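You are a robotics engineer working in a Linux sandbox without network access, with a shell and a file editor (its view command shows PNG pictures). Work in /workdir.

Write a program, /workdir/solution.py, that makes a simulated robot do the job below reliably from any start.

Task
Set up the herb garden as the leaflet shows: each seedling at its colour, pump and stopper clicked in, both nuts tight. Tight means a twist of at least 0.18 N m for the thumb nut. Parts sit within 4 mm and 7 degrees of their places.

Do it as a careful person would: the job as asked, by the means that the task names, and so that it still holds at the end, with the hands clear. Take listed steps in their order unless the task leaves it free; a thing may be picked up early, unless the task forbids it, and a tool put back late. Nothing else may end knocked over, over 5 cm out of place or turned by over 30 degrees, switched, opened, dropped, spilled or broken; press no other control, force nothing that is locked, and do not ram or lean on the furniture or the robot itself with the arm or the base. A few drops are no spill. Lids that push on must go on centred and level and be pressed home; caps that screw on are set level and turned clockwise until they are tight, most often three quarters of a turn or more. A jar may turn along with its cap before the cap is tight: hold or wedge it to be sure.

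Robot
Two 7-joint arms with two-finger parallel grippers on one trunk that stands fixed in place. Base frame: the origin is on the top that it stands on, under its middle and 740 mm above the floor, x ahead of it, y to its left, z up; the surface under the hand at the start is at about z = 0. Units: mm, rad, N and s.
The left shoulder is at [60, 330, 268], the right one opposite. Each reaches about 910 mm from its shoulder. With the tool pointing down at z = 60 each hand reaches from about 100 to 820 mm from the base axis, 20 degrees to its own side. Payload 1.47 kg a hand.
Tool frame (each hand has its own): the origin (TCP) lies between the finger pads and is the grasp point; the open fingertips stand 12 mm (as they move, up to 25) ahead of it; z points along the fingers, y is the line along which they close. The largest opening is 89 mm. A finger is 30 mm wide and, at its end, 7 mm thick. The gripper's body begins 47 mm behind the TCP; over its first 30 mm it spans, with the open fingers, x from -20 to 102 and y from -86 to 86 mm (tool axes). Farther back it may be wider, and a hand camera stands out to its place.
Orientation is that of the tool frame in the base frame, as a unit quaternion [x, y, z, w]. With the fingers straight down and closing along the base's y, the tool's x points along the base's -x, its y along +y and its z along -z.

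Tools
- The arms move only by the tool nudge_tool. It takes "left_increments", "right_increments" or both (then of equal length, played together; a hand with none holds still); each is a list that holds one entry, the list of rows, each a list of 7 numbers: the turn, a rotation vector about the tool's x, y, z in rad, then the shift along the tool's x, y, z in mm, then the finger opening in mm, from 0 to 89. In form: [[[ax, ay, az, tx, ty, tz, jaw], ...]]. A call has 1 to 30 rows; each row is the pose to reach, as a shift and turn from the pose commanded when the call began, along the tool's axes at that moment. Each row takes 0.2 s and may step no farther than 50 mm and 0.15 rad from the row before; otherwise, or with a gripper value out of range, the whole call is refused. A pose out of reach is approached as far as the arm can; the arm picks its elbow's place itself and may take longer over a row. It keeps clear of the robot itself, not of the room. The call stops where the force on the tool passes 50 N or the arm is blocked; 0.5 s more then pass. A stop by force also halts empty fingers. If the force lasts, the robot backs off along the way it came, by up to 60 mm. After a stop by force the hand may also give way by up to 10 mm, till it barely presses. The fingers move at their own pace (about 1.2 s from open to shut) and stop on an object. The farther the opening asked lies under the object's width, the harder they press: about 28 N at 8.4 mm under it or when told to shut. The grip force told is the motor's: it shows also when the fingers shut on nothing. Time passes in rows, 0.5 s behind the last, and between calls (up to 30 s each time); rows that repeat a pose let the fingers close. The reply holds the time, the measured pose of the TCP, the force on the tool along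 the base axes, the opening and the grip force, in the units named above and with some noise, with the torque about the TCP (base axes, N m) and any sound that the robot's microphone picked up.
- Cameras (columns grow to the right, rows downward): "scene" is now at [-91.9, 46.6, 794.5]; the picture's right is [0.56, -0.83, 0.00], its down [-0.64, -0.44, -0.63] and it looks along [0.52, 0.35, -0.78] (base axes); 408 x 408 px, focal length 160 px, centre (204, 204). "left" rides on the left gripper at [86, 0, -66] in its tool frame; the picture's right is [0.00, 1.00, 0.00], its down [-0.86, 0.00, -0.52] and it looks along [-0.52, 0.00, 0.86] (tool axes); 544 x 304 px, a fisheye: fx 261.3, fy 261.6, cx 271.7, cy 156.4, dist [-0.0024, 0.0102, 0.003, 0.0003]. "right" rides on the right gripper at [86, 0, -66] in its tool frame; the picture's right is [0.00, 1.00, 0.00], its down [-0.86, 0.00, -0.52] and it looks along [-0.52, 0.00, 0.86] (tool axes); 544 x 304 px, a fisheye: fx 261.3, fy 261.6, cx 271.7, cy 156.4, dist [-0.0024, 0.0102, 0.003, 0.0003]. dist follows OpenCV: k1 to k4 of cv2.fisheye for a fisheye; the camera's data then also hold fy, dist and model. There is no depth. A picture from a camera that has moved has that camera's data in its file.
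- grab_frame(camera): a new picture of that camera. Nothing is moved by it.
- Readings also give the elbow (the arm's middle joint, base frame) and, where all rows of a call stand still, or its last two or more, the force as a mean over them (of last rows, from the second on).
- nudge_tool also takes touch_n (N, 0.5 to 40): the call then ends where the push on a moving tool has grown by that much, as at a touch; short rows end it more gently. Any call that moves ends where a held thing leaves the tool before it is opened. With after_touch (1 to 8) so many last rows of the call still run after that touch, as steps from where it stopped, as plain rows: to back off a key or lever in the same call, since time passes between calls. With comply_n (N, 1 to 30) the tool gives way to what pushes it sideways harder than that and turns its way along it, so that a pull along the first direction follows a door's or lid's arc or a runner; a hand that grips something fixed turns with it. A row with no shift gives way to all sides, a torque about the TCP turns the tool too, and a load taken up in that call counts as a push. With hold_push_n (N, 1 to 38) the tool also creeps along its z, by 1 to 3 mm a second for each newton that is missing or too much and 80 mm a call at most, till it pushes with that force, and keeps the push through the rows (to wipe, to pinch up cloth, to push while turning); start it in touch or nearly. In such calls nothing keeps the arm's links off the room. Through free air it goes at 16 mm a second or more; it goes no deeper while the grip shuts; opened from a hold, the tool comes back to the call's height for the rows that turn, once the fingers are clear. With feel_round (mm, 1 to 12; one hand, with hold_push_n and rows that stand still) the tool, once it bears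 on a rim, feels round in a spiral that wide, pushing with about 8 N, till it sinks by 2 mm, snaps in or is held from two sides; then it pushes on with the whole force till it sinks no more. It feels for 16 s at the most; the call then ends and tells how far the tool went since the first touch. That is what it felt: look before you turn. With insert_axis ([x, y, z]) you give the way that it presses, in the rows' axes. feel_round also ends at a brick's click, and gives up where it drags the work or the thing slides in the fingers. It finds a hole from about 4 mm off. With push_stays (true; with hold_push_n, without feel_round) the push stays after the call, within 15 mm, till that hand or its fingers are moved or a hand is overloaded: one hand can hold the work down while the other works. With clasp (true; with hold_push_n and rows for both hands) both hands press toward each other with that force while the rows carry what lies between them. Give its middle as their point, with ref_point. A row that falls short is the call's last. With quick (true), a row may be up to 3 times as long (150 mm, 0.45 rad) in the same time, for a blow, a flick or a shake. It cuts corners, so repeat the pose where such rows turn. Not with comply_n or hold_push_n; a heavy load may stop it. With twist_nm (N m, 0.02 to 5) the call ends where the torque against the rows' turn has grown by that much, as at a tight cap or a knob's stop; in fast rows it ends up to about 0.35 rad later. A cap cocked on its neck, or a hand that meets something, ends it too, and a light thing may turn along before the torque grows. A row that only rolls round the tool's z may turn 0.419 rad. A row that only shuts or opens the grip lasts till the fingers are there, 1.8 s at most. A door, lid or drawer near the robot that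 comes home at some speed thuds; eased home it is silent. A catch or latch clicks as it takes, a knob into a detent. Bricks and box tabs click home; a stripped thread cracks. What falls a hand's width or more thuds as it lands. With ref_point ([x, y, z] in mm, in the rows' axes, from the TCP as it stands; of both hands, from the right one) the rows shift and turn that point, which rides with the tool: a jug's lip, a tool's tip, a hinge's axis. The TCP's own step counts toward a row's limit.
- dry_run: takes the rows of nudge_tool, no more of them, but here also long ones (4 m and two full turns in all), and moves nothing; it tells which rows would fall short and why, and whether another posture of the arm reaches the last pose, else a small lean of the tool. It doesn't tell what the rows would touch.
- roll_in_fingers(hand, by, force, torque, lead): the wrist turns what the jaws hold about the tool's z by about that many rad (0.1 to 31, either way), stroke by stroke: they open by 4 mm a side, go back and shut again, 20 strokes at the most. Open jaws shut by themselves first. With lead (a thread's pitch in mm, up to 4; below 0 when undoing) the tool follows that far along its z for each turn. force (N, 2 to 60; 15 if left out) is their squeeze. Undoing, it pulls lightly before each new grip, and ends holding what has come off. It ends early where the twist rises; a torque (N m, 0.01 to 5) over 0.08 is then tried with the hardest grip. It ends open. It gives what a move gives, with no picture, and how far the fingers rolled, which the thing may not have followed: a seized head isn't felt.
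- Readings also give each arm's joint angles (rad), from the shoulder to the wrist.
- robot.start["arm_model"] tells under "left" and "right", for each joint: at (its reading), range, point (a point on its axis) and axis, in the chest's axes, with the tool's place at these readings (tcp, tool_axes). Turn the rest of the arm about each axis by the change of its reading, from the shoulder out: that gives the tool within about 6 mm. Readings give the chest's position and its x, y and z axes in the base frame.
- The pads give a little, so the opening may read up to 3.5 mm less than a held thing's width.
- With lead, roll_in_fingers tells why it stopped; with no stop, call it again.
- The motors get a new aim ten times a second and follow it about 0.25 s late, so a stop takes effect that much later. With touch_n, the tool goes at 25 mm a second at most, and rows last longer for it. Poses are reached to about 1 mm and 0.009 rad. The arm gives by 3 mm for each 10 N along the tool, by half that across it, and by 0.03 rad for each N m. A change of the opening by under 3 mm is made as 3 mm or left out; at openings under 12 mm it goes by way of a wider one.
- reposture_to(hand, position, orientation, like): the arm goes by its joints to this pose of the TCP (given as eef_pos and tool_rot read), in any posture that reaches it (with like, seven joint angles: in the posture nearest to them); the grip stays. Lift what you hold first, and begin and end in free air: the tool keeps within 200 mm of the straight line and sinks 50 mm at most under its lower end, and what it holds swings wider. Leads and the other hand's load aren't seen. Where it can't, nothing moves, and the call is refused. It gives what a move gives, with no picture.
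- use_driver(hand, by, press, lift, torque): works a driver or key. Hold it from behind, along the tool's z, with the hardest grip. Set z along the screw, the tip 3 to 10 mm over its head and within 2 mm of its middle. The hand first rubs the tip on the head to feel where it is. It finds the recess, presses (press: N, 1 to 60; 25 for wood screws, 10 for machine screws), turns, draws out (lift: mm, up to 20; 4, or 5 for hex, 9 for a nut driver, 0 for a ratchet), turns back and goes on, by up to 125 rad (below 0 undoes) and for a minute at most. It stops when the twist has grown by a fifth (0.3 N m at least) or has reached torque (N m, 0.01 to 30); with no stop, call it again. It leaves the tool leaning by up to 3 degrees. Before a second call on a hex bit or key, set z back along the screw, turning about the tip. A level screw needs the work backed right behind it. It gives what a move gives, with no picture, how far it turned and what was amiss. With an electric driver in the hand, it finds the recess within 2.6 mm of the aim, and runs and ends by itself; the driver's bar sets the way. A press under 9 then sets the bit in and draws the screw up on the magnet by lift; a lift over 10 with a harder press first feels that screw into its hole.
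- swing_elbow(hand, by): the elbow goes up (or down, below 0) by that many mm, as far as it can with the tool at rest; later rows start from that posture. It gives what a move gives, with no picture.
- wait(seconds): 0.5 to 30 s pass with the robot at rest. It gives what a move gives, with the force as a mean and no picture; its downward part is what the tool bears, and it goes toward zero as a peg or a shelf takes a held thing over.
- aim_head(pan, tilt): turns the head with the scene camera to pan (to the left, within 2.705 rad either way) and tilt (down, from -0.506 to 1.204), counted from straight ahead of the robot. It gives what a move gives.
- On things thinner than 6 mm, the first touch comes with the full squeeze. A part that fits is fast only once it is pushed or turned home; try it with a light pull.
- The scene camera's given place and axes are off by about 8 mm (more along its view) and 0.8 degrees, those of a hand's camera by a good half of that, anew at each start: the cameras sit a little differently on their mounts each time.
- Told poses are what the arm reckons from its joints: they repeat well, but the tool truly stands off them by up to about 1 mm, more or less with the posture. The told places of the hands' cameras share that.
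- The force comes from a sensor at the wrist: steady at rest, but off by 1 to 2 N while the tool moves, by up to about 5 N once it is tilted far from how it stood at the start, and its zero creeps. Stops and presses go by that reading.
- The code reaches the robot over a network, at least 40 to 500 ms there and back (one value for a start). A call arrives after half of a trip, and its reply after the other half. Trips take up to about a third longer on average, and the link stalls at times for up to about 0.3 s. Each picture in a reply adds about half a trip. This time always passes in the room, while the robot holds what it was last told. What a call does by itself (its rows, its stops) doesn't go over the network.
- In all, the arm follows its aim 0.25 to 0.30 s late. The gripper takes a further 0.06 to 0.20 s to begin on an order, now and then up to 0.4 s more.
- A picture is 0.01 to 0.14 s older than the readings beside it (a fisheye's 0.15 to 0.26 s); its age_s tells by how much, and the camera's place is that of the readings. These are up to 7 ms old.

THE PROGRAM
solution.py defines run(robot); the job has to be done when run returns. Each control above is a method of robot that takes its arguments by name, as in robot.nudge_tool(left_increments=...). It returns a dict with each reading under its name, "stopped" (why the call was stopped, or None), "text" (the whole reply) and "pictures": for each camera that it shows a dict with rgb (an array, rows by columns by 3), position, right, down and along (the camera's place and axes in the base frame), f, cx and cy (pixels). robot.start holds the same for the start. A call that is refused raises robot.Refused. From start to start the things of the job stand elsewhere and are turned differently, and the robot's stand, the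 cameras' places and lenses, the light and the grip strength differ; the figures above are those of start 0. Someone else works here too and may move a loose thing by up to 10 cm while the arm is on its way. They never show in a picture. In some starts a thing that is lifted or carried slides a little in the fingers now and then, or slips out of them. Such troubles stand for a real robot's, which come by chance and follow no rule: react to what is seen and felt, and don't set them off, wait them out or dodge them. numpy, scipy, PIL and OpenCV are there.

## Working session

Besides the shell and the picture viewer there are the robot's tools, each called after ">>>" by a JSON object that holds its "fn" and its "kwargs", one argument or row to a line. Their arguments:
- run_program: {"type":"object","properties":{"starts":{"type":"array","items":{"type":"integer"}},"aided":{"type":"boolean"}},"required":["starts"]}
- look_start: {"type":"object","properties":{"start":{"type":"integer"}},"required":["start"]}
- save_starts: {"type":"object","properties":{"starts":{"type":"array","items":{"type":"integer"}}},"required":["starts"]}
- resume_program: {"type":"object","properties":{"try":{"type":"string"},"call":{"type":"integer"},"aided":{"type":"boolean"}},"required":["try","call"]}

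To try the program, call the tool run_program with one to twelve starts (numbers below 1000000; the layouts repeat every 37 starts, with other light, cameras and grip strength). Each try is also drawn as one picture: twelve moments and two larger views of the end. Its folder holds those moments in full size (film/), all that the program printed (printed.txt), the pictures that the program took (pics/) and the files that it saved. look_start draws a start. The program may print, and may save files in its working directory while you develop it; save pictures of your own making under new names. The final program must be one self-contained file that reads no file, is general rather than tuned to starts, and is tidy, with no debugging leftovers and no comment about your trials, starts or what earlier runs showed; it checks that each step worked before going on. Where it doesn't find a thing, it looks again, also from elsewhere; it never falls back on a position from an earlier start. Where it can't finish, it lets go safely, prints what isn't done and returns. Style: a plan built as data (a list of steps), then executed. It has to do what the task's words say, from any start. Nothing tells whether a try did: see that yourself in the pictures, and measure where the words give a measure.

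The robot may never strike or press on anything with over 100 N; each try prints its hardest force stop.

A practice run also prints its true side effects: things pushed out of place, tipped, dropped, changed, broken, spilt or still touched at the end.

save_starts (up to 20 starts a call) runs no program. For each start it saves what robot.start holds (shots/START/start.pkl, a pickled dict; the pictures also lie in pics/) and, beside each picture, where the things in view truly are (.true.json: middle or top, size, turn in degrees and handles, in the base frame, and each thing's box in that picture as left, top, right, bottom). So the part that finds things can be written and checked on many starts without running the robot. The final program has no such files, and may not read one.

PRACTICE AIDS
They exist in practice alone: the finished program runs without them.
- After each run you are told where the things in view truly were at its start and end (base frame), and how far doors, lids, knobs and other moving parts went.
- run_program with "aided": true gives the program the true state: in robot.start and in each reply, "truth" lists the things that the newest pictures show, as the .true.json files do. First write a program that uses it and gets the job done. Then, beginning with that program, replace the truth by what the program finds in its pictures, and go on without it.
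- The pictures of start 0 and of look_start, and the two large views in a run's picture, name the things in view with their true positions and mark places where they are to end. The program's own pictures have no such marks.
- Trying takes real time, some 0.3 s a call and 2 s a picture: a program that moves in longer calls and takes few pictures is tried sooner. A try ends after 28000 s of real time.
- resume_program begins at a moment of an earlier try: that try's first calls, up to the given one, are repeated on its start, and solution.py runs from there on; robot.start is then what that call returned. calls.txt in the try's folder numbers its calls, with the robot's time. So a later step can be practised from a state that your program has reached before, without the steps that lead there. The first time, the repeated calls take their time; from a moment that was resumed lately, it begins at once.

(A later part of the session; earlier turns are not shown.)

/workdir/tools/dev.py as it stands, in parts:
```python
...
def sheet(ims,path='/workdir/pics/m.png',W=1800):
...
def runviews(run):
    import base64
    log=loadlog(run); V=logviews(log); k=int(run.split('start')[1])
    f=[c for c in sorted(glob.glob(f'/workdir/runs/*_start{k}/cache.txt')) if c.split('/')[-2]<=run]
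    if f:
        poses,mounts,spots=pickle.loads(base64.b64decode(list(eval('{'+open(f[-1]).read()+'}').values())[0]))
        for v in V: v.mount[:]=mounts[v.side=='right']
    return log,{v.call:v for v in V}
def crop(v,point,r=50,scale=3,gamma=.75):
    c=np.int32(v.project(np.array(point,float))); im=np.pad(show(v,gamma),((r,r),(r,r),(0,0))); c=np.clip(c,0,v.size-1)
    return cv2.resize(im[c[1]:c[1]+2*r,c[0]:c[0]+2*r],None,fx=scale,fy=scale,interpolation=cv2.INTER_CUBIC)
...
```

```bash
cd /workdir; cat src/i_job.py src/j_steps.py
```

```text
# ---------------------------------------------------------------- handling parts

SLIDE = np.array([7, 0.5, 7, 0, 0.4, 0])
SEEN, AWKWARD = 0.25, 6.5


class Missing(Trouble):
    """A thing is not where it was taken to be."""

    def __init__(self, thing):
        super().__init__(f"the {thing.name} is not where it was")
        self.thing = thing


class Worker:
    """Picks parts up, carries them and lets go of them."""

    def __init__(self, bench):
        self.bench = bench

    def hover(self, hand, tool, height):
        """Brings a hand to a height above a tool pose, or as near to that as it reaches."""
        bench = self.bench
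        poses = np.array([raised(tool, height * share) for share in (1, 0.85, 0.7, 0.55)])
        joints, reached = hand.arm.postures(poses)
        goal = poses[np.argmax(reached & (hand.room(joints, [], bench.body(hand), hand.width)[1] > 3))]
        try:
            if norm((origin(goal) - origin(hand.pose))[:2]) > 20 or norm(turn_between(goal, hand.pose)) > 0.3:
                bench.travel(hand, goal)
            elif goal[2, 3] > hand.pose[2, 3] - 5:
                hand.move(goal)
            else:
                hand.descend(goal)
        except NoWay:
            hand.setbacks.append(tool)
            raise

    def locate(self, thing, views, slack, turned=False):
        fit = measure(thing, views, slack, self.bench.scenery(thing.middle, thing), turned=turned)
        note("locate", thing, fit)
        if fit.quality < SEEN:
            raise Missing(thing)
        self.bench.relocate(thing, fit.pose)

    def mind_neighbours(self, thing, view):
        """Measures the small things round a thing anew, as far as a view shows them."""
        for other in self.bench.resting(thing):
            if other.base is None and other.kind.reach < 40 and norm((other.middle - thing.middle)[:2]) < thing.kind.reach + 120:
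                fit = measure(other, [view], 8, self.bench.scenery(other.middle, other))
                if fit.quality > 0.5 and fit.count > 30:
                    note("locate", other, fit)
                    other.pose = fit.pose

    def fetch(self, things, goal):
        """Takes one of the things into a hand that can bring it to a goal, by way of the table if need be."""
        grasp = best_grasp(self.bench, things, goal, self.bench.hands)
        if grasp is None or grasp.cost > AWKWARD:
            cost, thing, spot = staging(self.bench, things, goal)
            if cost < (grasp.cost if grasp else np.inf):
                self.stand(self.pick(best_grasp(self.bench, [thing], spot, self.bench.hands), spot), spot)
                grasp = best_grasp(self.bench, [thing], goal, self.bench.hands)
        return self.pick(grasp, goal)

    def approach(self, grasp, goal):
        """Brings the open fingers over a thing, measuring it on the way, and returns the grasp as corrected."""
        if grasp is None:
            raise Trouble("no hand can take the part to its place")
        hand, thing, kind = grasp.hand, grasp.thing, grasp.thing.kind
        note("pick", grasp)
        hand.grip(kind.width + APPROACH_GAP)
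        for height, slack in ((headroom(kind) + 70, 14), (headroom(kind), 4)):
            self.hover(hand, grasp.tool, height)
            view = hand.look()
            self.locate(thing, [view], slack, turned=slack > 10)
            if slack > 10:
                self.mind_neighbours(thing, view)
            grasp = best_grasp(self.bench, [thing], goal, [hand], stay=3)
            if grasp is None:
                raise Trouble(f"the {thing.name} needs another grasp")
        self.hover(hand, grasp.tool, headroom(kind))
        return grasp

    def pick(self, grasp, goal):
        grasp = self.approach(grasp, goal)
        hand, thing, kind = grasp.hand, grasp.thing, grasp.thing.kind
        with hand.dipping():
            hand.descend(grasp.tool)
            hand.grip(kind.width - kind.squeeze)
            note("gripped", hand, grasp.tool)
            if not hand.holds(kind):
                hand.grip(kind.width + APPROACH_GAP)
                raise Missing(thing)
            hand.load, hand.load_pose = thing, squared(kind, inverse(hand.pose) @ thing.pose @ grasp.turn)
            if thing.askew and hand.move(raised(hand.pose, 10), step=2, touch_n=10):
                self.release(hand)
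                raise Trouble(f"the {thing.name} is stuck")
            thing.askew = False
        return hand

    def check_load(self, hand, view):
        """Notes it if the load has slid in the fingers."""
        thing, tool, model = hand.load, hand.pose, hand.load.kind.model
        if not hand.holds(thing.kind):
            raise Trouble(f"the {thing.name} has slipped out of the fingers")
        held, others = tool @ hand.load_pose, self.bench.scenery(origin(tool))
        pads = tool @ shift(z=finger_tips(hand.width) - PAD_BACK)
        steady = fit_model(model, held, [view], np.array([1, 0.5, 0, 0, 0.01, 0]), (3, 2, 2), others, pads)
        slid = fit_model(model, sweep(model, held, [view], SLIDE, others, pads), [view], SLIDE / 5, (3, 2, 2), others, pads)
        note("load", hand, steady)
        note("load", hand, slid)
        if slid.count > 30 and slid.quality > max(steady.quality + 0.25, 0.4):
            hand.load_pose = inverse(tool) @ slid.pose
            view.screens[-1] = model, slid.pose

    def aim(self, hand, goal):
        """The turn of a goal's pose at which a hand best sets down its load, if there is one."""
        costs = arriving(self.bench, hand, hand.load, goal, inverse(hand.load_pose)[None])[:, 0]
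        return hand.load.kind.turns[np.argmin(costs)] if np.isfinite(costs.min()) else None

    def release(self, hand):
        thing = hand.load
        thing.pose, hand.load = hand.pose @ hand.load_pose, None
        hand.grip(max(hand.width + RELEASE_GAP, 16))
        hand.rise(headroom(thing.kind))

    def stand(self, hand, spot=None):
        """Stands the load on the table, at a spot or on the nearest one that is free."""
        thing = hand.load
        spots = [spot] if spot else (Goal(pose, headroom(thing.kind)) for pose in self.bench.free_spots(thing, origin(hand.pose)))
        for spot in spots:
            if (turn := self.aim(hand, spot)) is not None:
                break
        else:
            raise Trouble(f"there is no room to put the {thing.name} down")
        self.hover(hand, spot.pose @ turn @ inverse(hand.load_pose), spot.rise)
        self.check_load(hand, hand.look())
        with hand.dipping():
            if hand.lower(spot.pose @ turn @ inverse(hand.load_pose), 8) > 8:
                self.bench.spots[norm(self.bench.spots[:, :2] - spot.pose[:2, 3]) < 60, 2] = 0
                raise Trouble(f"the {thing.name} met something on the table")
            self.release(hand)
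        thing.pose = standing(origin(thing.pose) * (1, 1, 0), heading(thing.pose))

    def free_hands(self):
        for hand in self.bench.hands:
            if hand.load:
                self.stand(hand)

    def stand_down(self):
        """Puts down whatever is still held and takes both hands out of the way."""
        self.bench.link.calls = 0
        for _ in range(3):
            with contextlib.suppress(Trouble):
                for hand in self.bench.hands:
                    hand.load = hand.load if hand.load and hand.holds(hand.load.kind) else None
                self.free_hands()
                for hand in sorted(self.bench.hands, key=lambda hand: hand.pose[2, 3]):
                    self.bench.park(hand)
                return
# ---------------------------------------------------------------- the steps of the leaflet

TIGHT = 0.25
PECKS = ((0, 0), (2, 0), (-2, 0), (0, 1.5), (0, -1.5), (4, 0), (-4, 0), (2, 1.5), (-2, -1.5), (2, -1.5), (-2, 1.5))
ATTEMPTS = 8


def set_in(hand, tool, depth):
    """Lowers the load into a loose seat, feeling for the opening where it catches."""
    for radius in (4, 4, 7, 0):
        above = hand.lower(tool, depth + 5)
        if above < 3 + depth / 6:
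            return
        if radius:
            hand.feel(8, radius)
            tool = raised(hand.pose, tool[2, 3] - hand.pose[2, 3])
    raise Trouble(f"the {hand.load.name} does not go in")


def tuck_in(hand, tool, depth):
    """Dips one corner of the deck into the tank, slides it up to the walls and then lays the deck level."""
    seat = tool @ hand.load_pose
    end = -1 if inverse(hand.load_pose)[0, 3] > 0 else 1
    corner = np.array([end * DECK_LONG / 2, -DECK_WIDE / 2, 0])

    def tucked(along, across, height, slant):
        slope = slant * (depth + 0.5)
        return (seat @ shift(*corner + (end * along, -across, height)) @ spin(slope / DECK_WIDE, end * slope / DECK_LONG)
                @ shift(*-corner) @ inverse(hand.load_pose))

    hand.move(tucked(-4, -4, depth + 12, 1), step=10)
    hand.settle(tucked(-4, -4, depth + 12, 1))
    if hand.move(tucked(-4, -4, 4.5, 1), step=3, touch_n=4):
        raise Trouble("the deck does not go in")
    note("dipped", hand, tucked(-4, -4, 4.5, 1))
    hand.move(tucked(3, 2.5, 4.5, 1), step=2)
    note("slid", hand, tucked(3, 2.5, 4.5, 1))
    hand.follow([tucked(2.5, 2, 4.5, slant) for slant in (0.8, 0.6, 0.4, 0.2, 0)])
    note("levelled", hand, tucked(2.5, 2, 4.5, 0))
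    if hand.lower(tucked(2, 1.5, 0, 0), 4.5) > 4:
        raise Trouble("the deck does not go in")


def peck_in(hand, tool, depth):
    """Tries a long load's foot at places round its opening in turn, as feeling round would only tilt it."""
    across = tool[:3, 1]
    for forth, aside in PECKS:
        aim = shift(*forth * np.cross(across, UP) + aside * across) @ tool
        if hand.lower(aim, depth + 4) < depth - 8:
            return set_in(hand, aim, depth)
        hand.rise(5)
    raise Trouble(f"the {hand.load.name} does not go in")


def drop_in(hand, tool, depth):
    """Holds the load well inside its opening, from where it settles by itself."""
    if hand.move(raised(tool, depth + 5), step=5, touch_n=5) or hand.move(tool, step=4, touch_n=4):
        note("touched", hand, tool)
        if hand.pose[2, 3] > tool[2, 3] + 6:
            raise Trouble(f"the {hand.load.name} does not go in")


def click_in(hand, tool, depth):
    """Presses the load home till it clicks."""
    hand.link.clicked = False
    if hand.lower(tool, depth + 5) > depth - 2.5:
        hand.feel(8, 4)
    hand.press(tool[2, 3] - 7)
    if not hand.link.clicked:
        raise Trouble(f"the {hand.load.name} does not click in")


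def tighten(worker, nut):
    """Runs a nut down its stud till it is tight."""
    goal = Goal(nut.pose, headroom(nut.kind), upright=True)
    grasp = worker.approach(best_grasp(worker.bench, [nut], goal, worker.bench.hands, stay=1), goal)
    with grasp.hand.dipping():
        grasp.hand.descend(raised(grasp.tool, 3))
        rolled = grasp.hand.screw(TIGHT)
    if rolled is None:
        raise Missing(nut)


@dataclass
class Step:
    """One part, its seat on a base, how it gets there and from how far above the seat it is guided in.

    looks are the heights for pictures on the way; a part that hides its base has it measured beforehand instead.
    drop is the height at which it is let go of, and mark is a model of what shows the seat itself.
    """
    part: str
    base: str
    seat: np.ndarray
    fit: Callable
    depth: float
    looks: tuple
    hides: bool = False
    drop: float = 0.0
    mark: list = None
    finish: Callable = None


PLAN = [
    Step("pump", "tank", shift(RING_X, 0, TANK_FLOOR), click_in, 8, (85, 22)),
    Step("deck", "tank", shift(z=LEDGE), tuck_in, 10, (60,), hides=True),
    Step("stopper", "deck", shift(STOPPER_X, 0, DECK_THICK - FLANGE), click_in, 9, (60, 25)),
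    *(Step("basket", "deck", shift(*hole, DECK_THICK - BASKET_RIM), drop_in, 30, (70, 45), drop=10.5) for hole in HOLES.values()),
    *(Step(herb, "deck", shift(*hole, DECK_THICK - BASKET_RIM + BASKET_FLOOR), set_in, 25, (95, 62)) for herb, hole in HOLES.items()),
    *(Step("post", "tank", shift(end * SOCKET_X, 0, SOCKET_FLOOR), peck_in, 54, (90, 66)) for end in ENDS),
    Step("lamp", "tank", shift(z=SOCKET_FLOOR + POST_SHOULDER), set_in, 28, (60,), hides=True),
    *(Step("nut", "lamp", shift(end * SOCKET_X, 0, NUT_SEAT), set_in, 8, (70, 45), drop=6, mark=STUD, finish=tighten) for end in ENDS),
]


class Fitting:
    """One step of the plan under way. An attempt goes on from wherever the one before was cut short."""

    def __init__(self, worker, step):
        self.worker, self.bench, self.step = worker, worker.bench, step
        self.base = self.bench.named(step.base)[0]
        self.hand, self.part, self.finished, self.misses = None, None, False, 0

    @property
    def goal(self):
        return Goal(raised(self.base.pose @ self.step.seat, self.step.drop), self.step.looks[0], self.step.finish is tighten)

    def attempt(self):
        if self.part is None:
            self.hand = self.holder()
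            self.place()
        if self.step.finish and not self.finished:
            self.step.finish(self.worker, self.part)
            self.part.pose, self.finished = raised(self.part.pose, -self.step.drop), True
        self.inspect()

    def holder(self):
        """The hand with the part in it. A part that has missed its seat twice is put down and taken anew."""
        for hand in self.bench.hands:
            if hand.load and self.misses < 2:
                return hand
        self.worker.free_hands()
        loose = [thing for thing in self.bench.named(self.step.part) if thing.base is None]
        loose = [thing for thing in loose if thing.askew] or loose
        if self.step.hides:
            self.preview(loose)
        self.misses = 0
        return self.worker.fetch(loose, self.goal)

    def preview(self, loose):
        grasp = best_grasp(self.bench, loose, self.goal, self.bench.hands)
        hand = grasp.hand if grasp else min(self.bench.hands, key=lambda hand: norm(self.base.middle - hand.arm.base))
        if views := self.bench.views_of(hand, self.base, (260, 260)):
            self.worker.locate(self.base, views, 6)

    def place(self):
        step, worker, hand, part = self.step, self.worker, self.hand, self.hand.load
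        self.misses += 1
        if (turn := worker.aim(hand, self.goal)) is None:
            self.misses += 1
            raise Trouble(f"the {step.part} cannot reach its place as it is held")
        for height in step.looks:
            worker.hover(hand, self.goal.pose @ turn @ inverse(hand.load_pose), height)
            view = hand.look()
            worker.check_load(hand, view)
            if not step.hides:
                worker.locate(self.base, [view], 8 if height == step.looks[0] else 3)
        seat = self.goal.pose
        if step.mark:
            marked = self.base.pose @ shift(*origin(step.seat)[:2], self.base.kind.height)
            fit = fit_model(step.mark, marked, [view], np.array([2.0, 2, 0, 0, 0, 0]), (5, 3, 2, 2))
            note("locate", Thing("stud", marked), fit)
            seat = fit.pose @ inverse(marked) @ seat if fit.quality > SEEN else seat
        tool = seat @ turn @ inverse(hand.load_pose)
        worker.hover(hand, tool, step.looks[-1])
        with hand.dipping():
            step.fit(hand, tool, step.depth)
            worker.release(hand)
        self.part, self.finished, part.base = part, False, self.base
        part.pose = raised(seat, 0 if step.finish else -step.drop) @ turn

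    def inspect(self):
        """Makes sure by a picture that the part sits in its seat, and where in doubt by more of them."""
        bench, part, hand = self.bench, self.part, self.hand
        hand.rise(40)
        views = [hand.look()]
        for more in ((), (200 + part.kind.reach / 2,) * 2):
            views += bench.views_of(hand, part, more)
            with contextlib.suppress(Missing):
                self.worker.locate(self.base, views, 6)
            others = bench.scenery(part.middle, part)
            seated = measure(part, views, 3, others)
            note("locate", part, seated)
            if seated.quality > 0.45 and norm(origin(seated.pose) - origin(part.pose)) < 3.5:
                return
        astray = measure(Thing(part.name, part.pose, askew=True), views, 15, others)
        note("locate", part, astray)
        gap = norm(carry(astray.pose, part.kind.corners).mean(0) - carry(part.pose, part.kind.corners).mean(0))
        if max(astray.quality, seated.quality) < SEEN or (gap > 3.5 and astray.quality > seated.quality + 0.1):
            part.pose = astray.pose
            raise Missing(part)

    def recover(self, trouble):
        """Finds what has slipped out of the fingers or is not where it was."""
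        for hand in self.bench.hands:
            if hand.load and not hand.holds(hand.load.kind):
                part, seat, hand.load = hand.load, self.base.pose @ self.step.seat, None
                below = origin(hand.pose @ hand.load_pose)
                part.askew = bool(norm((below - origin(seat))[:2]) < 20)
                part.pose = standing(origin(seat) if part.askew else below * (1, 1, 0), heading(hand.pose @ hand.load_pose))
                hand.grip(part.kind.width + APPROACH_GAP)
                self.bench.seek(part)
        if isinstance(trouble, Missing):
            self.worker.free_hands()
            if trouble.thing is self.part:
                self.part.base, self.part.askew, self.part = None, True, None
            self.bench.doubts.append(trouble.thing.middle)
            self.bench.seek(trouble.thing)


def persist(attempt, recover=None):
    """Makes attempts till one works."""
    trouble = None
    for _ in range(ATTEMPTS):
        try:
            if trouble and recover:
                recover(trouble)
            return attempt()
        except Trouble as error:
            trouble = error
            note("TROUBLE", trouble)
            print(f"Trying again: {trouble}")
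    raise GiveUp(str(trouble))


def run(robot):
    bench = Bench(robot)
    worker, to_do = Worker(bench), list(PLAN)
    try:
        persist(bench.explore)
        while to_do:
            note("STEP", to_do[0].part)
            fitting = Fitting(worker, to_do[0])
            persist(fitting.attempt, fitting.recover)
            to_do.pop(0)
    except GiveUp as reason:
        print(f"Stopped, as {reason}. Not done: {', '.join(step.part for step in to_do)}.")
    finally:
        worker.stand_down()
```

```bash
cd /workdir; cat dev/notes.py dev/quick.py dev/record.py dev/drops.py tools/dev.py tools/fake.py tools/t.py tools/n.sh tools/sub.py; ls runs
```

```text
_B=[]
def _f(v,n=1): return '['+' '.join(f'{x:.{n}f}' for x in v)+']'
def _d(a,b): return _f(carry(inverse(a),origin(b)))+_f(turn_between(a,b)/DEG)
_out=open('notes.txt','w')
def note(what,*a):
    L=_B[0].link; s=f'{L.calls:4d} {L.readings["time_s"]:5.0f} {what} '
    if what=='locate': s+=f'{a[0].name} q{a[1].quality:.2f} n{a[1].count} {_d(a[0].pose,a[1].pose)} at {_f(origin(a[1].pose))} sp{_f(a[1].spread*[1,1,1,57,57,57])}'
    elif what=='pick': g=a[0]; s+=f'{g.thing.name} {g.hand.side} c{g.cost:.1f} pitch {np.degrees(np.arccos(-g.grip[2,2].clip(-1,1))):.0f} at {_f(origin(g.thing.pose))}'
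    elif what=='load': h,f=a; s+=f'{h.load.name} q{f.quality:.2f} n{f.count} {_d(h.pose@h.load_pose,f.pose)} sp{_f(f.spread*[1,1,1,57,57,57])}'
    elif a and isinstance(a[0],Hand):
        h=a[0]; s+=f'{h.side} p{_f(origin(h.pose))} F{_f(h.reading("contact_force"))} M{_f(h.reading("moment"),2)} w{h.width} g{h.reading("grip_force")}'+(f' off{_f(origin(h.pose)-origin(a[1]))}' if len(a)>1 else '')+' '+' '.join(map(str,a[2:]))
    else: s+=' '.join(map(str,a))
    if what in('locate','load') and 'truth' in L.readings and (what=='load' or a[0].name!='stud'):
        t=a[0] if what=='locate' else a[0].load; P=a[1].pose if what=='locate' else a[0].pose@a[0].load_pose
        c=carry(P,(0,0,t.kind.height/2)); T=[x for x in L.readings['truth'] if t.name in x['name']]
        if T:
            x=min(T,key=lambda x:norm(x['centre']-c)); d=x['centre']-c
            if what=='load': d=P[:3,:3].T@d
            s=s.split(' sp[')[0]+f' T{_f(d)}t{x["tilt"]}'
    _out.write(s+'\n'); _out.flush()
_init=Bench.__init__
def _binit(self,robot): _init(self,robot); _B[:]=[self]
Bench.__init__=_binit
def extra(r): return {k:v for k,v in r.items() if not k.startswith(('left_','right_','chest','head','time_s','pictures','text','truth','stops so far')) and v}
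import base64,time,traceback
_explore=Bench.explore
def _cached(b):
    st=b.link.robot.start; key=str((st['left_eef_pos'],st['right_eef_pos'],int(np.sum(st['pictures']['scene']['rgb'])//2000000)))
    if key in CACHE:
        poses,mounts,spots=_pickle.loads(base64.b64decode(CACHE[key]))
        for t,p in zip(b.things,poses): t.pose=p
        for h,m in zip(b.hands,mounts): h.mount[:]=m
        b.spots=spots.astype(float); b.unexplored=[]
    else:
        _explore(b)
        open('cache.txt','w').write(repr(key)+':'+repr(base64.b64encode(_pickle.dumps(([t.pose for t in b.things],[h.mount for h in b.hands],b.spots.astype(np.float16)))))+',\n')
Bench.explore=_cached
import pickle as _pickle
class _Recorder:
    def __init__(self, robot):
        self._r, self.start, self.Refused, self.log, self.n = robot, robot.start, robot.Refused, [], 0
        self.log.append(('start', {}, robot.start))
    def __getattr__(self, name):
        def call(**kw):
            self.n += 1
            if self.n > 2000: raise SystemExit('budget')
            reply = getattr(self._r, name)(**kw)
            self.log.append((name, kw, reply))
            return reply
        return call
    def save(self):
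        log = []
        for name, kw, reply in self.log:
            reply = dict(reply)
            reply['pictures'] = {c: {**p, 'rgb': cv2.imencode('.png', np.asarray(p['rgb'], np.uint8))[1].tobytes()} for c, p in reply.get('pictures', {}).items()}
            log.append((name, kw, reply))
        _pickle.dump(log, open('log.pkl', 'wb'))
_run = run
def run(robot):
    np.set_printoptions(suppress=True, precision=2, linewidth=200)
    rec = _Recorder(robot)
    try: _run(rec)
    finally: rec.save()
def run(robot):
    bench=Bench(robot); worker=Worker(bench); bench.explore(); rng=np.random.default_rng(int(abs(bench.named('tank')[0].pose[0,3])))
    for name in ('nut','nut','stopper','basket','basket','mint','thyme','basket','sage','post'):
        try:
            things=[t for t in bench.named(name) if t.pose is not None and not hasattr(t,'done')]
            thing=things[0]; thing.done=1
            spots=[s for s in bench.free_spots(thing,np.array([400.,0,0]))]
            wide=[s for s in spots if clearance(np.array([[[*origin(s)[:2],10,0]]]),bench.solids(thing)[1:],200)[0]>(75 if name!='post' else 130)] or spots
            goal=Goal(wide[0],headroom(thing.kind)); hand=worker.pick(best_grasp(bench,[thing],goal,bench.hands),goal)
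            h=rng.choice([50,90,140]); tool=goal.pose@worker.aim(hand,goal)@inverse(hand.load_pose)
            worker.hover(hand,tool,h+20)
            hand.load=None; hand.opening=thing.kind.width+25
            hand.nudge(line_of(hand.pose,shift(30,0,0)@hand.pose@spin(0.1,0.1,0),6,.1)+[shift(30,0,0)@hand.pose@spin(0.1,0.1,0)]*3)
            hand.grip(89); bench.link.call('wait',seconds=2); hand.rise(150); hand.look()
            T=[t for t in bench.link.readings['truth'] if name in t['name']]
            t=min(T,key=lambda t:norm(np.array(t['centre'])-origin(goal.pose)))
            thing.pose=standing(np.array(t['centre'])*(1,1,0))
            n0=bench.link.calls; bench.views_of(hand,thing,(420,420,220))
            T=[t for t in bench.link.readings['truth'] if name in t['name']] or T
            t=min(T,key=lambda t:norm(np.array(t['centre'])-origin(thing.pose)))
            note('DROP',name,h,n0,origin(goal.pose),t['centre'],t['yaw'],t['tilt'])
            print(name,h,round(norm((np.array(t['centre'])-origin(goal.pose))[:2])),t['centre'][2],t['tilt'])
        except Exception as e:
            print(name,repr(e))
            for hand in bench.hands: hand.load=None
import glob,sys,pickle,json,os
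for _f in sorted(glob.glob('/workdir/src/*.py')): exec(compile(open(_f).read(),_f,'exec'))
np.set_printoptions(suppress=True,precision=2,linewidth=200)
CAM_AT=None
def loadpic(path):
    p=json.load(open(path[:-4]+'.json')); p['rgb']=cv2.imread(path)[...,::-1].copy(); return p
def mount_of():
    return pose_of((86,0,-66),np.array([[0,1,0],[-0.8559,0,-0.5171],[-0.5171,0,0.8559]]).T)
def loadview(path,mount,opening=89):
    p=loadpic(path); v=View(p,mount=mount); v.tool=v.told@inverse(mount_of()); v.screens=[(finger_pieces(opening),v.tool)]; return v
def draw(view,items,scale=3,crop=True,gamma=0.7,others=(),pad=15):
    im=cv2.resize((255*(np.clip(view.rgb,0,255)/255)**gamma).astype(np.uint8)[...,::-1],None,fx=scale,fy=scale,interpolation=cv2.INTER_CUBIC); allp=[]
    for pieces,pose in items:
        e=visible_edges(pieces,pose,view,others)
        if not len(e.points): continue
        px,n=e.seen(view,pose); f,_,t=find_edges(view,e,pose,2); allp.append(px)
        for a,b,w in zip(px,f,t):
            good=w*np.exp(-.5*norm(a-b)**2)>0.4
            cv2.circle(im,tuple(np.int32((a+0.5)*scale*16-8)),16,(255,255,0) if good else (0,0,255),-1,cv2.LINE_AA,4)
    if crop and allp:
        a=np.vstack(allp); lo=np.maximum(a.min(0)-pad,0)*scale; hi=(a.max(0)+pad)*scale
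        im=im[int(lo[1]):int(hi[1]),int(lo[0]):int(hi[0])]
    return im
def sheet(ims,path='/workdir/pics/m.png',W=1800):
    rows=[];cur=[];w=0
    for im in ims:
        im=im[:,:W]
        if w+im.shape[1]>W: rows.append(cur);cur=[];w=0
        cur.append(im);w+=im.shape[1]+2
    rows.append(cur); out=[]
    for r in rows:
        H=max(i.shape[0] for i in r); x=np.hstack([np.pad(i,((0,H-i.shape[0]+2),(0,2),(0,0))) for i in r]); out.append(np.pad(x,((0,0),(0,max(0,W+4-x.shape[1])),(0,0)))[:,:W+4])
    cv2.imwrite(path,np.vstack(out))
def say(n,f): print(n,origin(f.pose),'yaw %.2f lean %.2f q %.2f n %d'%(heading(f.pose)/DEG,lean(f.pose)/DEG,f.quality,f.count),f.spread*[1,1,1,57,57,57])
def loadlog(run):
    log=pickle.load(open(f'/workdir/runs/{run}/log.pkl','rb'))
    for n,kw,r in log:
        for p in r['pictures'].values(): p['rgb']=cv2.imdecode(np.frombuffer(p['rgb'],np.uint8),1)
    return log
def logviews(log):
    link=type('L',(),{})(); link.readings=dict(log[0][2]); hands={s:Hand(link,s) for s in('left','right')}; out=[]
    for s in hands: hands[s].view(log[0][2]['pictures'][s])
    for i,(n,kw,r) in enumerate(log):
        link.readings.update(r)
        if n=='grab_frame' and kw['camera'] in hands:
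            v=hands[kw['camera']].view(r['pictures'][kw['camera']]); v.side=kw['camera']; v.call=i; v.readings=dict(link.readings); out.append(v)
    return out
def show(v,gamma=.75): return (255*(np.clip(v.rgb,0,255)/255)**gamma).astype(np.uint8)[...,::-1].copy()
NAMES={'tank':'tank','planting deck':'deck','grow lamp':'lamp','post':'post','pump':'pump','stopper':'stopper','basket':'basket','nut':'nut','basil':'basil','thyme':'thyme','mint':'mint','sage':'sage'}
def truths(k):
    T_={}
    for f in glob.glob(f'/workdir/shots/{k%37}/pics/*.true.json'):
        j=json.load(open(f))
        for t in (j if isinstance(j,list) else j.get('things',[])): T_[t['name'],tuple(t['centre'])]=t
    out=[]
    for t in T_.values():
        for a,b in NAMES.items():
            if a in t['name']:
                c=np.array(t['centre']); P=standing(c,t['yaw']*DEG); h=KINDS[b].height
                if b=='pump' and t['tilt']>45: P=P@spin(y=-np.pi/2)
                out.append((b,P@shift(z=-h/2),t))
    return out
def tri(*obs):
    A=np.zeros((3,3));b=np.zeros(3)
    for v,p in obs:
        r=v.rays(np.array(p,float)); M=np.eye(3)-np.outer(r,r); A+=M; b+=M@origin(v.pose)
    return np.linalg.solve(A,b)
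def wallof(log):
    st=log[0][2]; p=st['pictures']; link=type('L',(),{})(); link.readings=dict(st)
    sc=View(p['scene'],gains=white_balance(p['scene']))
    return find_wall([sc]+[Hand(link,s).view(p[s]) for s in('left','right')]), sc.onto(sc.centre,0.)
def runviews(run):
    import base64
    log=loadlog(run); V=logviews(log); k=int(run.split('start')[1])
    f=[c for c in sorted(glob.glob(f'/workdir/runs/*_start{k}/cache.txt')) if c.split('/')[-2]<=run]
    if f:
        poses,mounts,spots=pickle.loads(base64.b64decode(list(eval('{'+open(f[-1]).read()+'}').values())[0]))
        for v in V: v.mount[:]=mounts[v.side=='right']
    return log,{v.call:v for v in V}
def crop(v,point,r=50,scale=3,gamma=.75):
    c=np.int32(v.project(np.array(point,float))); im=np.pad(show(v,gamma),((r,r),(r,r),(0,0))); c=np.clip(c,0,v.size-1)
    return cv2.resize(im[c[1]:c[1]+2*r,c[0]:c[0]+2*r],None,fx=scale,fy=scale,interpolation=cv2.INTER_CUBIC)
def cached_bench(k):
    import base64
    exec(open('/workdir/tools/fake.py').read(),globals())
    f=sorted(glob.glob(f'/workdir/runs/*_start{k}/cache.txt'))[-1]
    poses,mounts,spots=pickle.loads(base64.b64decode(list(eval('{'+open(f).read()+'}').values())[0]))[:3]
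    b=Bench(Fake(k%37)); b.unexplored=[]; b.spots=spots.astype(float)
    for t,p in zip(b.things,poses): t.pose=p
    return b
def loadsurvey(run):
    n,log=pickle.load(open(f'/workdir/surveys/{run}.pkl','rb'))
    for _,kw,r in log:
        for p in r['pictures'].values(): p['rgb']=cv2.imdecode(np.frombuffer(p['rgb'],np.uint8),1)
    V=logviews(log); return log,V[:n],V[n:]
# kinematic stand-in for the robot, for checking plans without the simulator
class Fake:
    class Refused(Exception): pass
    def __init__(s,k):
        s.start=pickle.load(open(f'/workdir/shots/{k}/start.pkl','rb')); s.st={a:b for a,b in s.start.items()}; s.arm={h:Arm(s.start,h) for h in('left','right')}; s.rows=0
    def reply(s,**kw): return {**s.st,'stopped':None,'text':'',**kw}
    def nudge_tool(s,**kw):
        for h in s.arm:
            if h+'_increments' not in kw: continue
            rows=np.array(kw[h+'_increments'][0]); assert 1<=len(rows)<=30,len(rows)
            P=pose_of(s.st[h+'_eef_pos'],Rotation.from_quat(s.st[h+'_tool_rot']).as_matrix()); prev=P; q=np.array(s.st[h+'_joint angles'])
            for r in rows:
                N=displaced(P,np.r_[r[3:6],r[:3]]); assert norm(origin(N)-origin(prev))<50 and norm(turn_between(prev,N))<.15; prev=N
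                q[0]+=q[2]*.1; q[2]*=.9
                q=s.arm[h].postures([N],q)[0][0]
            s.st.update({h+'_eef_pos':origin(N),h+'_tool_rot':Rotation.from_matrix(N[:3,:3]).as_quat(),h+'_joint angles':q,h+'_gripper_width':rows[-1,6]}); s.st['time_s']=round(s.st['time_s']+.2*len(rows)+.6,1)
        return s.reply()
    def grab_frame(s,camera): return s.reply()
    def swing_elbow(s,hand,by): return s.reply()
    def reposture_to(s,hand,position,orientation,like):
        s.st.update({hand+'_eef_pos':position,hand+'_tool_rot':orientation,hand+'_joint angles':like}); s.st['time_s']+=2; return s.reply()
exec(open('/workdir/tools/dev.py').read()); exec(open('/workdir/tools/fake.py').read())
os.chdir('/tmp'); exec(open('/workdir/dev/notes.py').read()); import time,traceback
Hand.look=lambda s:type('V',(),{'screens':[0],'mount':s.mount,'tool':s.pose})()
measure=lambda thing,*a,**k:Fit(thing.pose,1,1,np.zeros(6)); fit_model=lambda m,p,*a,**k:Fit(p,1,1,np.zeros(6)); Hand.holds=lambda s,k:True; sweep=lambda m,p,*a,**k:p
Hand.lower=lambda s,p,st:(s.move(p),0)[1]
for k in map(int,sys.argv[1:]):
    b=cached_bench(k)
    Fake.roll_in_fingers=lambda s,**k:s.reply(stopped='the twist rose to the torque')
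    _r=Fake.reply; Fake.reply=lambda s,**k:_r(s,heard='snap',**k)
    w=Worker(b)
    for step in PLAN:
        t=time.time(); f=Fitting(w,step); persist(f.attempt,f.recover)
        print(step.part,b.link.calls,round(time.time()-t,1),end='; ')
    w.stand_down(); print()
#!/bin/bash
# n.sh RUN [grep args]
r=$1; shift
sed -E "s/.(left|right) joints allow a turn about the tool's z of.: /T/; s/; the commanded pose is now the measured one//; s/ sp\[.*//; s/'stopped': 'stopped in row [0-9]+ \((left|right) hand\): //; s/'the (left|right) tool went since the first touch'/went/; s/it sank and bears again, or is held from two sides/SANK/; s/\[-?0.0 -?0.0 -?0.0\]//g" /workdir/runs/$r/notes.txt | cut -c1-210 | if [ $# -gt 0 ]; then grep "$@"; else cat; fi
def sub(f,a,b,n=1):
    s=open('/workdir/src/'+f).read(); assert s.count(a)>=1,(f,a); open('/workdir/src/'+f,'w').write(s.replace(a,b) if n==0 else s.replace(a,b,n))
002_start1
005_start3
006_start3
007_start3
008_start3
009_start3
010_start3
011_start3
012_start3
013_start0
013_start17
013_start23
013_start34
013_start35
013_start6
014_start37
014_start43
014_start51
014_start57
014_start60
014_start64
014_start70
014_start71
015_start23
015_start6
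015_start70
016_start2
016_start23
016_start3
016_start6
017_start2
017_start23
017_start6
018_start10
018_start15
018_start18
018_start6
019_start18
020_start18
021_start1
021_start15
021_start18
021_start3
021_start4
021_start5
021_start6
021_start7
022_start1
022_start15
022_start18
022_start4
022_start6
022_start7
023_start15
023_start18
023_start4
023_start7
```

```bash
cd /workdir; cat tools/slips.py; python3 tools/slips.py 2>&1 | tail -30; for r in runs/023*; do echo $r; grep DROP $r/notes.txt | cut -c1-150; done
```

```text
import pickle,glob,re,collections
for f in sorted(glob.glob('/workdir/runs/0[12][6-9,0,1]*/log.pkl')):
    if f.split('/')[-2]<'016': continue
    log=pickle.load(open(f,'rb')); out=[]
    for i,(n,kw,r) in enumerate(log):
        s=r.get('stopped') or ''; h=r.get('heard') or ''
        if ('left the' in s or 'slip' in s or 'held' in s and 'two sides' not in s) or 'thud' in h: 
            side='left' if 'left_increments' in kw or kw.get('hand')=='left' else 'right'
            out.append(f"  {i} {n} {s[:90]} | {h} | {r.get(side+'_eef_pos')} w{log[i-1][2].get(side+'_gripper_width')}->{r.get(side+'_gripper_width')}")
    print(f.split('/')[-2],len(log)); print('\n'.join(out)) if out else 0
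016_start2 627
  588 roll_in_fingers the grip shut on nothing | thud | [316.9, 427.9, 249.9] w27.3->0.0
  621 roll_in_fingers the grip shut on nothing | thud | [275.8, 95.5, 250.6] w27.7->0.0
016_start23 579
  486 nudge_tool  | thud | [293.8, 202.8, 239.9] wNone->25.3
  541 roll_in_fingers the grip shut on nothing | thud | [296.7, 194.5, 205.0] w27.5->0.0
  573 roll_in_fingers the grip shut on nothing | thud | [-30.3, 204.0, 183.4] w27.3->0.0
016_start3 641
  602 roll_in_fingers the grip shut on nothing | thud | [156.8, 225.7, 249.3] w27.5->0.0
  635 roll_in_fingers the grip shut on nothing | thud | [323.2, -55.9, 238.0] w27.5->0.0
016_start6 544
  509 roll_in_fingers the grip shut on nothing | thud, thud, thud | [373.2, -363.6, 251.5] w28.1->0.0
  538 roll_in_fingers the grip shut on nothing | thud | [161.7, -108.7, 251.6] w27.7->0.0
017_start2 213
017_start23 244
017_start6 175
  41 nudge_tool stopped in row 10 (left hand): the held thing left the tool; the commanded pose is now the |  | [189.3, 193.3, 283.5] w16.0->6.5
018_start10 638
018_start15 591
018_start18 138
018_start6 334
  225 reposture_to stopped (right hand): the held thing left the tool; the commanded pose is now the measured | thud | [297.9, -635.0, 365.4] w8.0->0.0
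  248 reposture_to stopped (right hand): the held thing left the tool; the commanded pose is now the measured | thud, thud | [289.6, -643.9, 364.3] w8.0->0.0
  249 reposture_to  | thud | [390.4, -559.0, 293.3] w0.0->0.0
019_start18 528
020_start18 207
021_start1 125
021_start3 676
021_start5 696
runs/023_start15
  31    51 DROP nut 90 23 [ 656.   -135.88    0.  ] [665.0, -79.0, 10.0] 120.0 0
  59   100 DROP nut 50 49 [144.    88.12   0.  ] [3.0, 174.0, 14.0] -24.0 86
 105   182 DROP basket 90 96 [ 272. -392.    0.] [278.0, -406.0, 20.0] -145.0 77
 133   231 DROP basket 90 124 [ 624.   -199.88    0.  ] [619.0, -201.0, 20.0] -97.0 77
 159   275 DROP mint 140 150 [ 432. -392.    0.] [419.0, -425.0, 17.0] -14.0 83
 190   325 DROP thyme 50 176 [  80.   -199.88    0.  ] [4.0, -182.0, 17.0] -90.0 83
 223   383 DROP basket 50 214 [  80.   -103.88    0.  ] [63.0, -111.0, 20.0] -79.0 77
 259   443 DROP sage 140 250 [ 144. -424.    0.] [190.0, -368.0, 17.0] 157.0 83
 288   495 DROP post 140 279 [ 16. 440.   0.] [15.0, 445.0, 109.0] -78.0 0
runs/023_start18
  31    58 DROP nut 90 22 [ 454.   -122.19    0.  ] [408.0, -144.0, 29.0] 95.0 133
  58   104 DROP nut 90 49 [165.75 -92.69   0.  ] [197.0, -69.0, 13.0] -104.0 88
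 104   185 DROP basket 90 94 [ 359.75 -315.      0.  ] [321.0, -305.0, 20.0] -120.0 77
 140   249 DROP basket 90 131 [131.5 163.    0. ] [99.0, 144.0, 26.0] 132.0 0
 167   296 DROP mint 140 158 [ 455.75 -314.25    0.  ] [407.0, -271.0, 17.0] -136.0 83
 206   365 DROP thyme 50 196 [ 69.69 -93.56   0.  ] [7.0, -82.0, 17.0] -67.0 83
runs/023_start4
  38    66 DROP nut 50 29 [473.25 -24.59   0.  ] [448.0, -27.0, 10.0] -133.0 0
  71   118 DROP stopper 140 62 [214.88 261.25   0.  ] [223.0, 263.0, 13.0] 3.0 0
 100   169 DROP basket 50 91 [ 442.25 -120.88    0.  ] [427.0, -160.0, 20.0] -23.0 77
 128   213 DROP basket 90 119 [309.75 390.     0.  ] [306.0, 387.0, 20.0] 132.0 77
 157   268 DROP mint 140 146 [313.75 -58.     0.  ] [302.0, -85.0, 17.0] 142.0 83
 193   330 DROP thyme 90 184 [185.12   4.89   0.  ] [132.0, -21.0, 17.0] -83.0 83
 229   401 DROP sage 140 220 [ 218.5  -154.88    0.  ] [311.0, -207.0, 17.0] 55.0 83
 266   462 DROP post 90 257 [ 23.42 195.5    0.  ] [143.0, 130.0, 8.0] 19.0 90
runs/023_start7
  31    55 DROP nut 50 22 [ 503.5  -160.62    0.  ] [493.0, -168.0, 10.0] -176.0 180
  59   102 DROP nut 90 49 [ 216.38 -200.12    0.  ] [227.0, -203.0, 13.0] 35.0 88
  98   171 DROP basket 90 89 [ 474.  -257.5    0. ] [494.0, -223.0, 20.0] -150.0 77
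 131   232 DROP basket 50 123 [  87.62 -171.5     0.  ] [48.0, -196.0, 20.0] 38.0 77
 168   294 DROP mint 90 159 [ 251.75 -327.25    0.  ] [257.0, -262.0, 17.0] -49.0 83
 200   348 DROP thyme 90 194 [140.75 246.     0.  ] [130.0, 242.0, 17.0] 114.0 83
 236   406 DROP basket 50 227 [596.   -30.16   0.  ] [555.0, -23.0, 20.0] -118.0 77
 263   449 DROP sage 50 254 [ 187.75 -329.      0.  ] [188.0, -234.0, 17.0] -80.0 83
 292   498 DROP post 140 283 [128.12 726.     0.  ] [5.0, 627.0, 8.0] 23.0 90
```

```bash
cd /workdir; cat > /tmp/a.py <<'E'
exec(open('/workdir/tools/dev.py').read())
import re
ims=[]
for run in ('023_start4','023_start7','023_start15','023_start18'):
    log,V=runviews(run)
    for l in open(f'runs/{run}/notes.txt'):
        m=re.match(r'\s*(\d+)\s+\d+ DROP (\w+) \d+ (\d+) \[.*?\] \[(.*?)\] (\S+) (\d+)',l)
        if m and (m[2] in('post','nut','stopper') or run=='023_start4'):
            c=np.array(eval(m[4])); vs=[V[k] for k in sorted(V) if int(m[3])<k<=int(m[1])]
            for v in (vs[0],vs[-1]):
                im=crop(v,c,r=110 if m[2]=='post' else 45,scale=1.2 if m[2]=='post' else 2); cv2.putText(im,m[2]+' '+m[6],(2,12),0,.45,(0,255,255)); ims.append(im)
sheet(ims,W=1500)
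E
python3 /tmp/a.py
```

```text
(no output)
```

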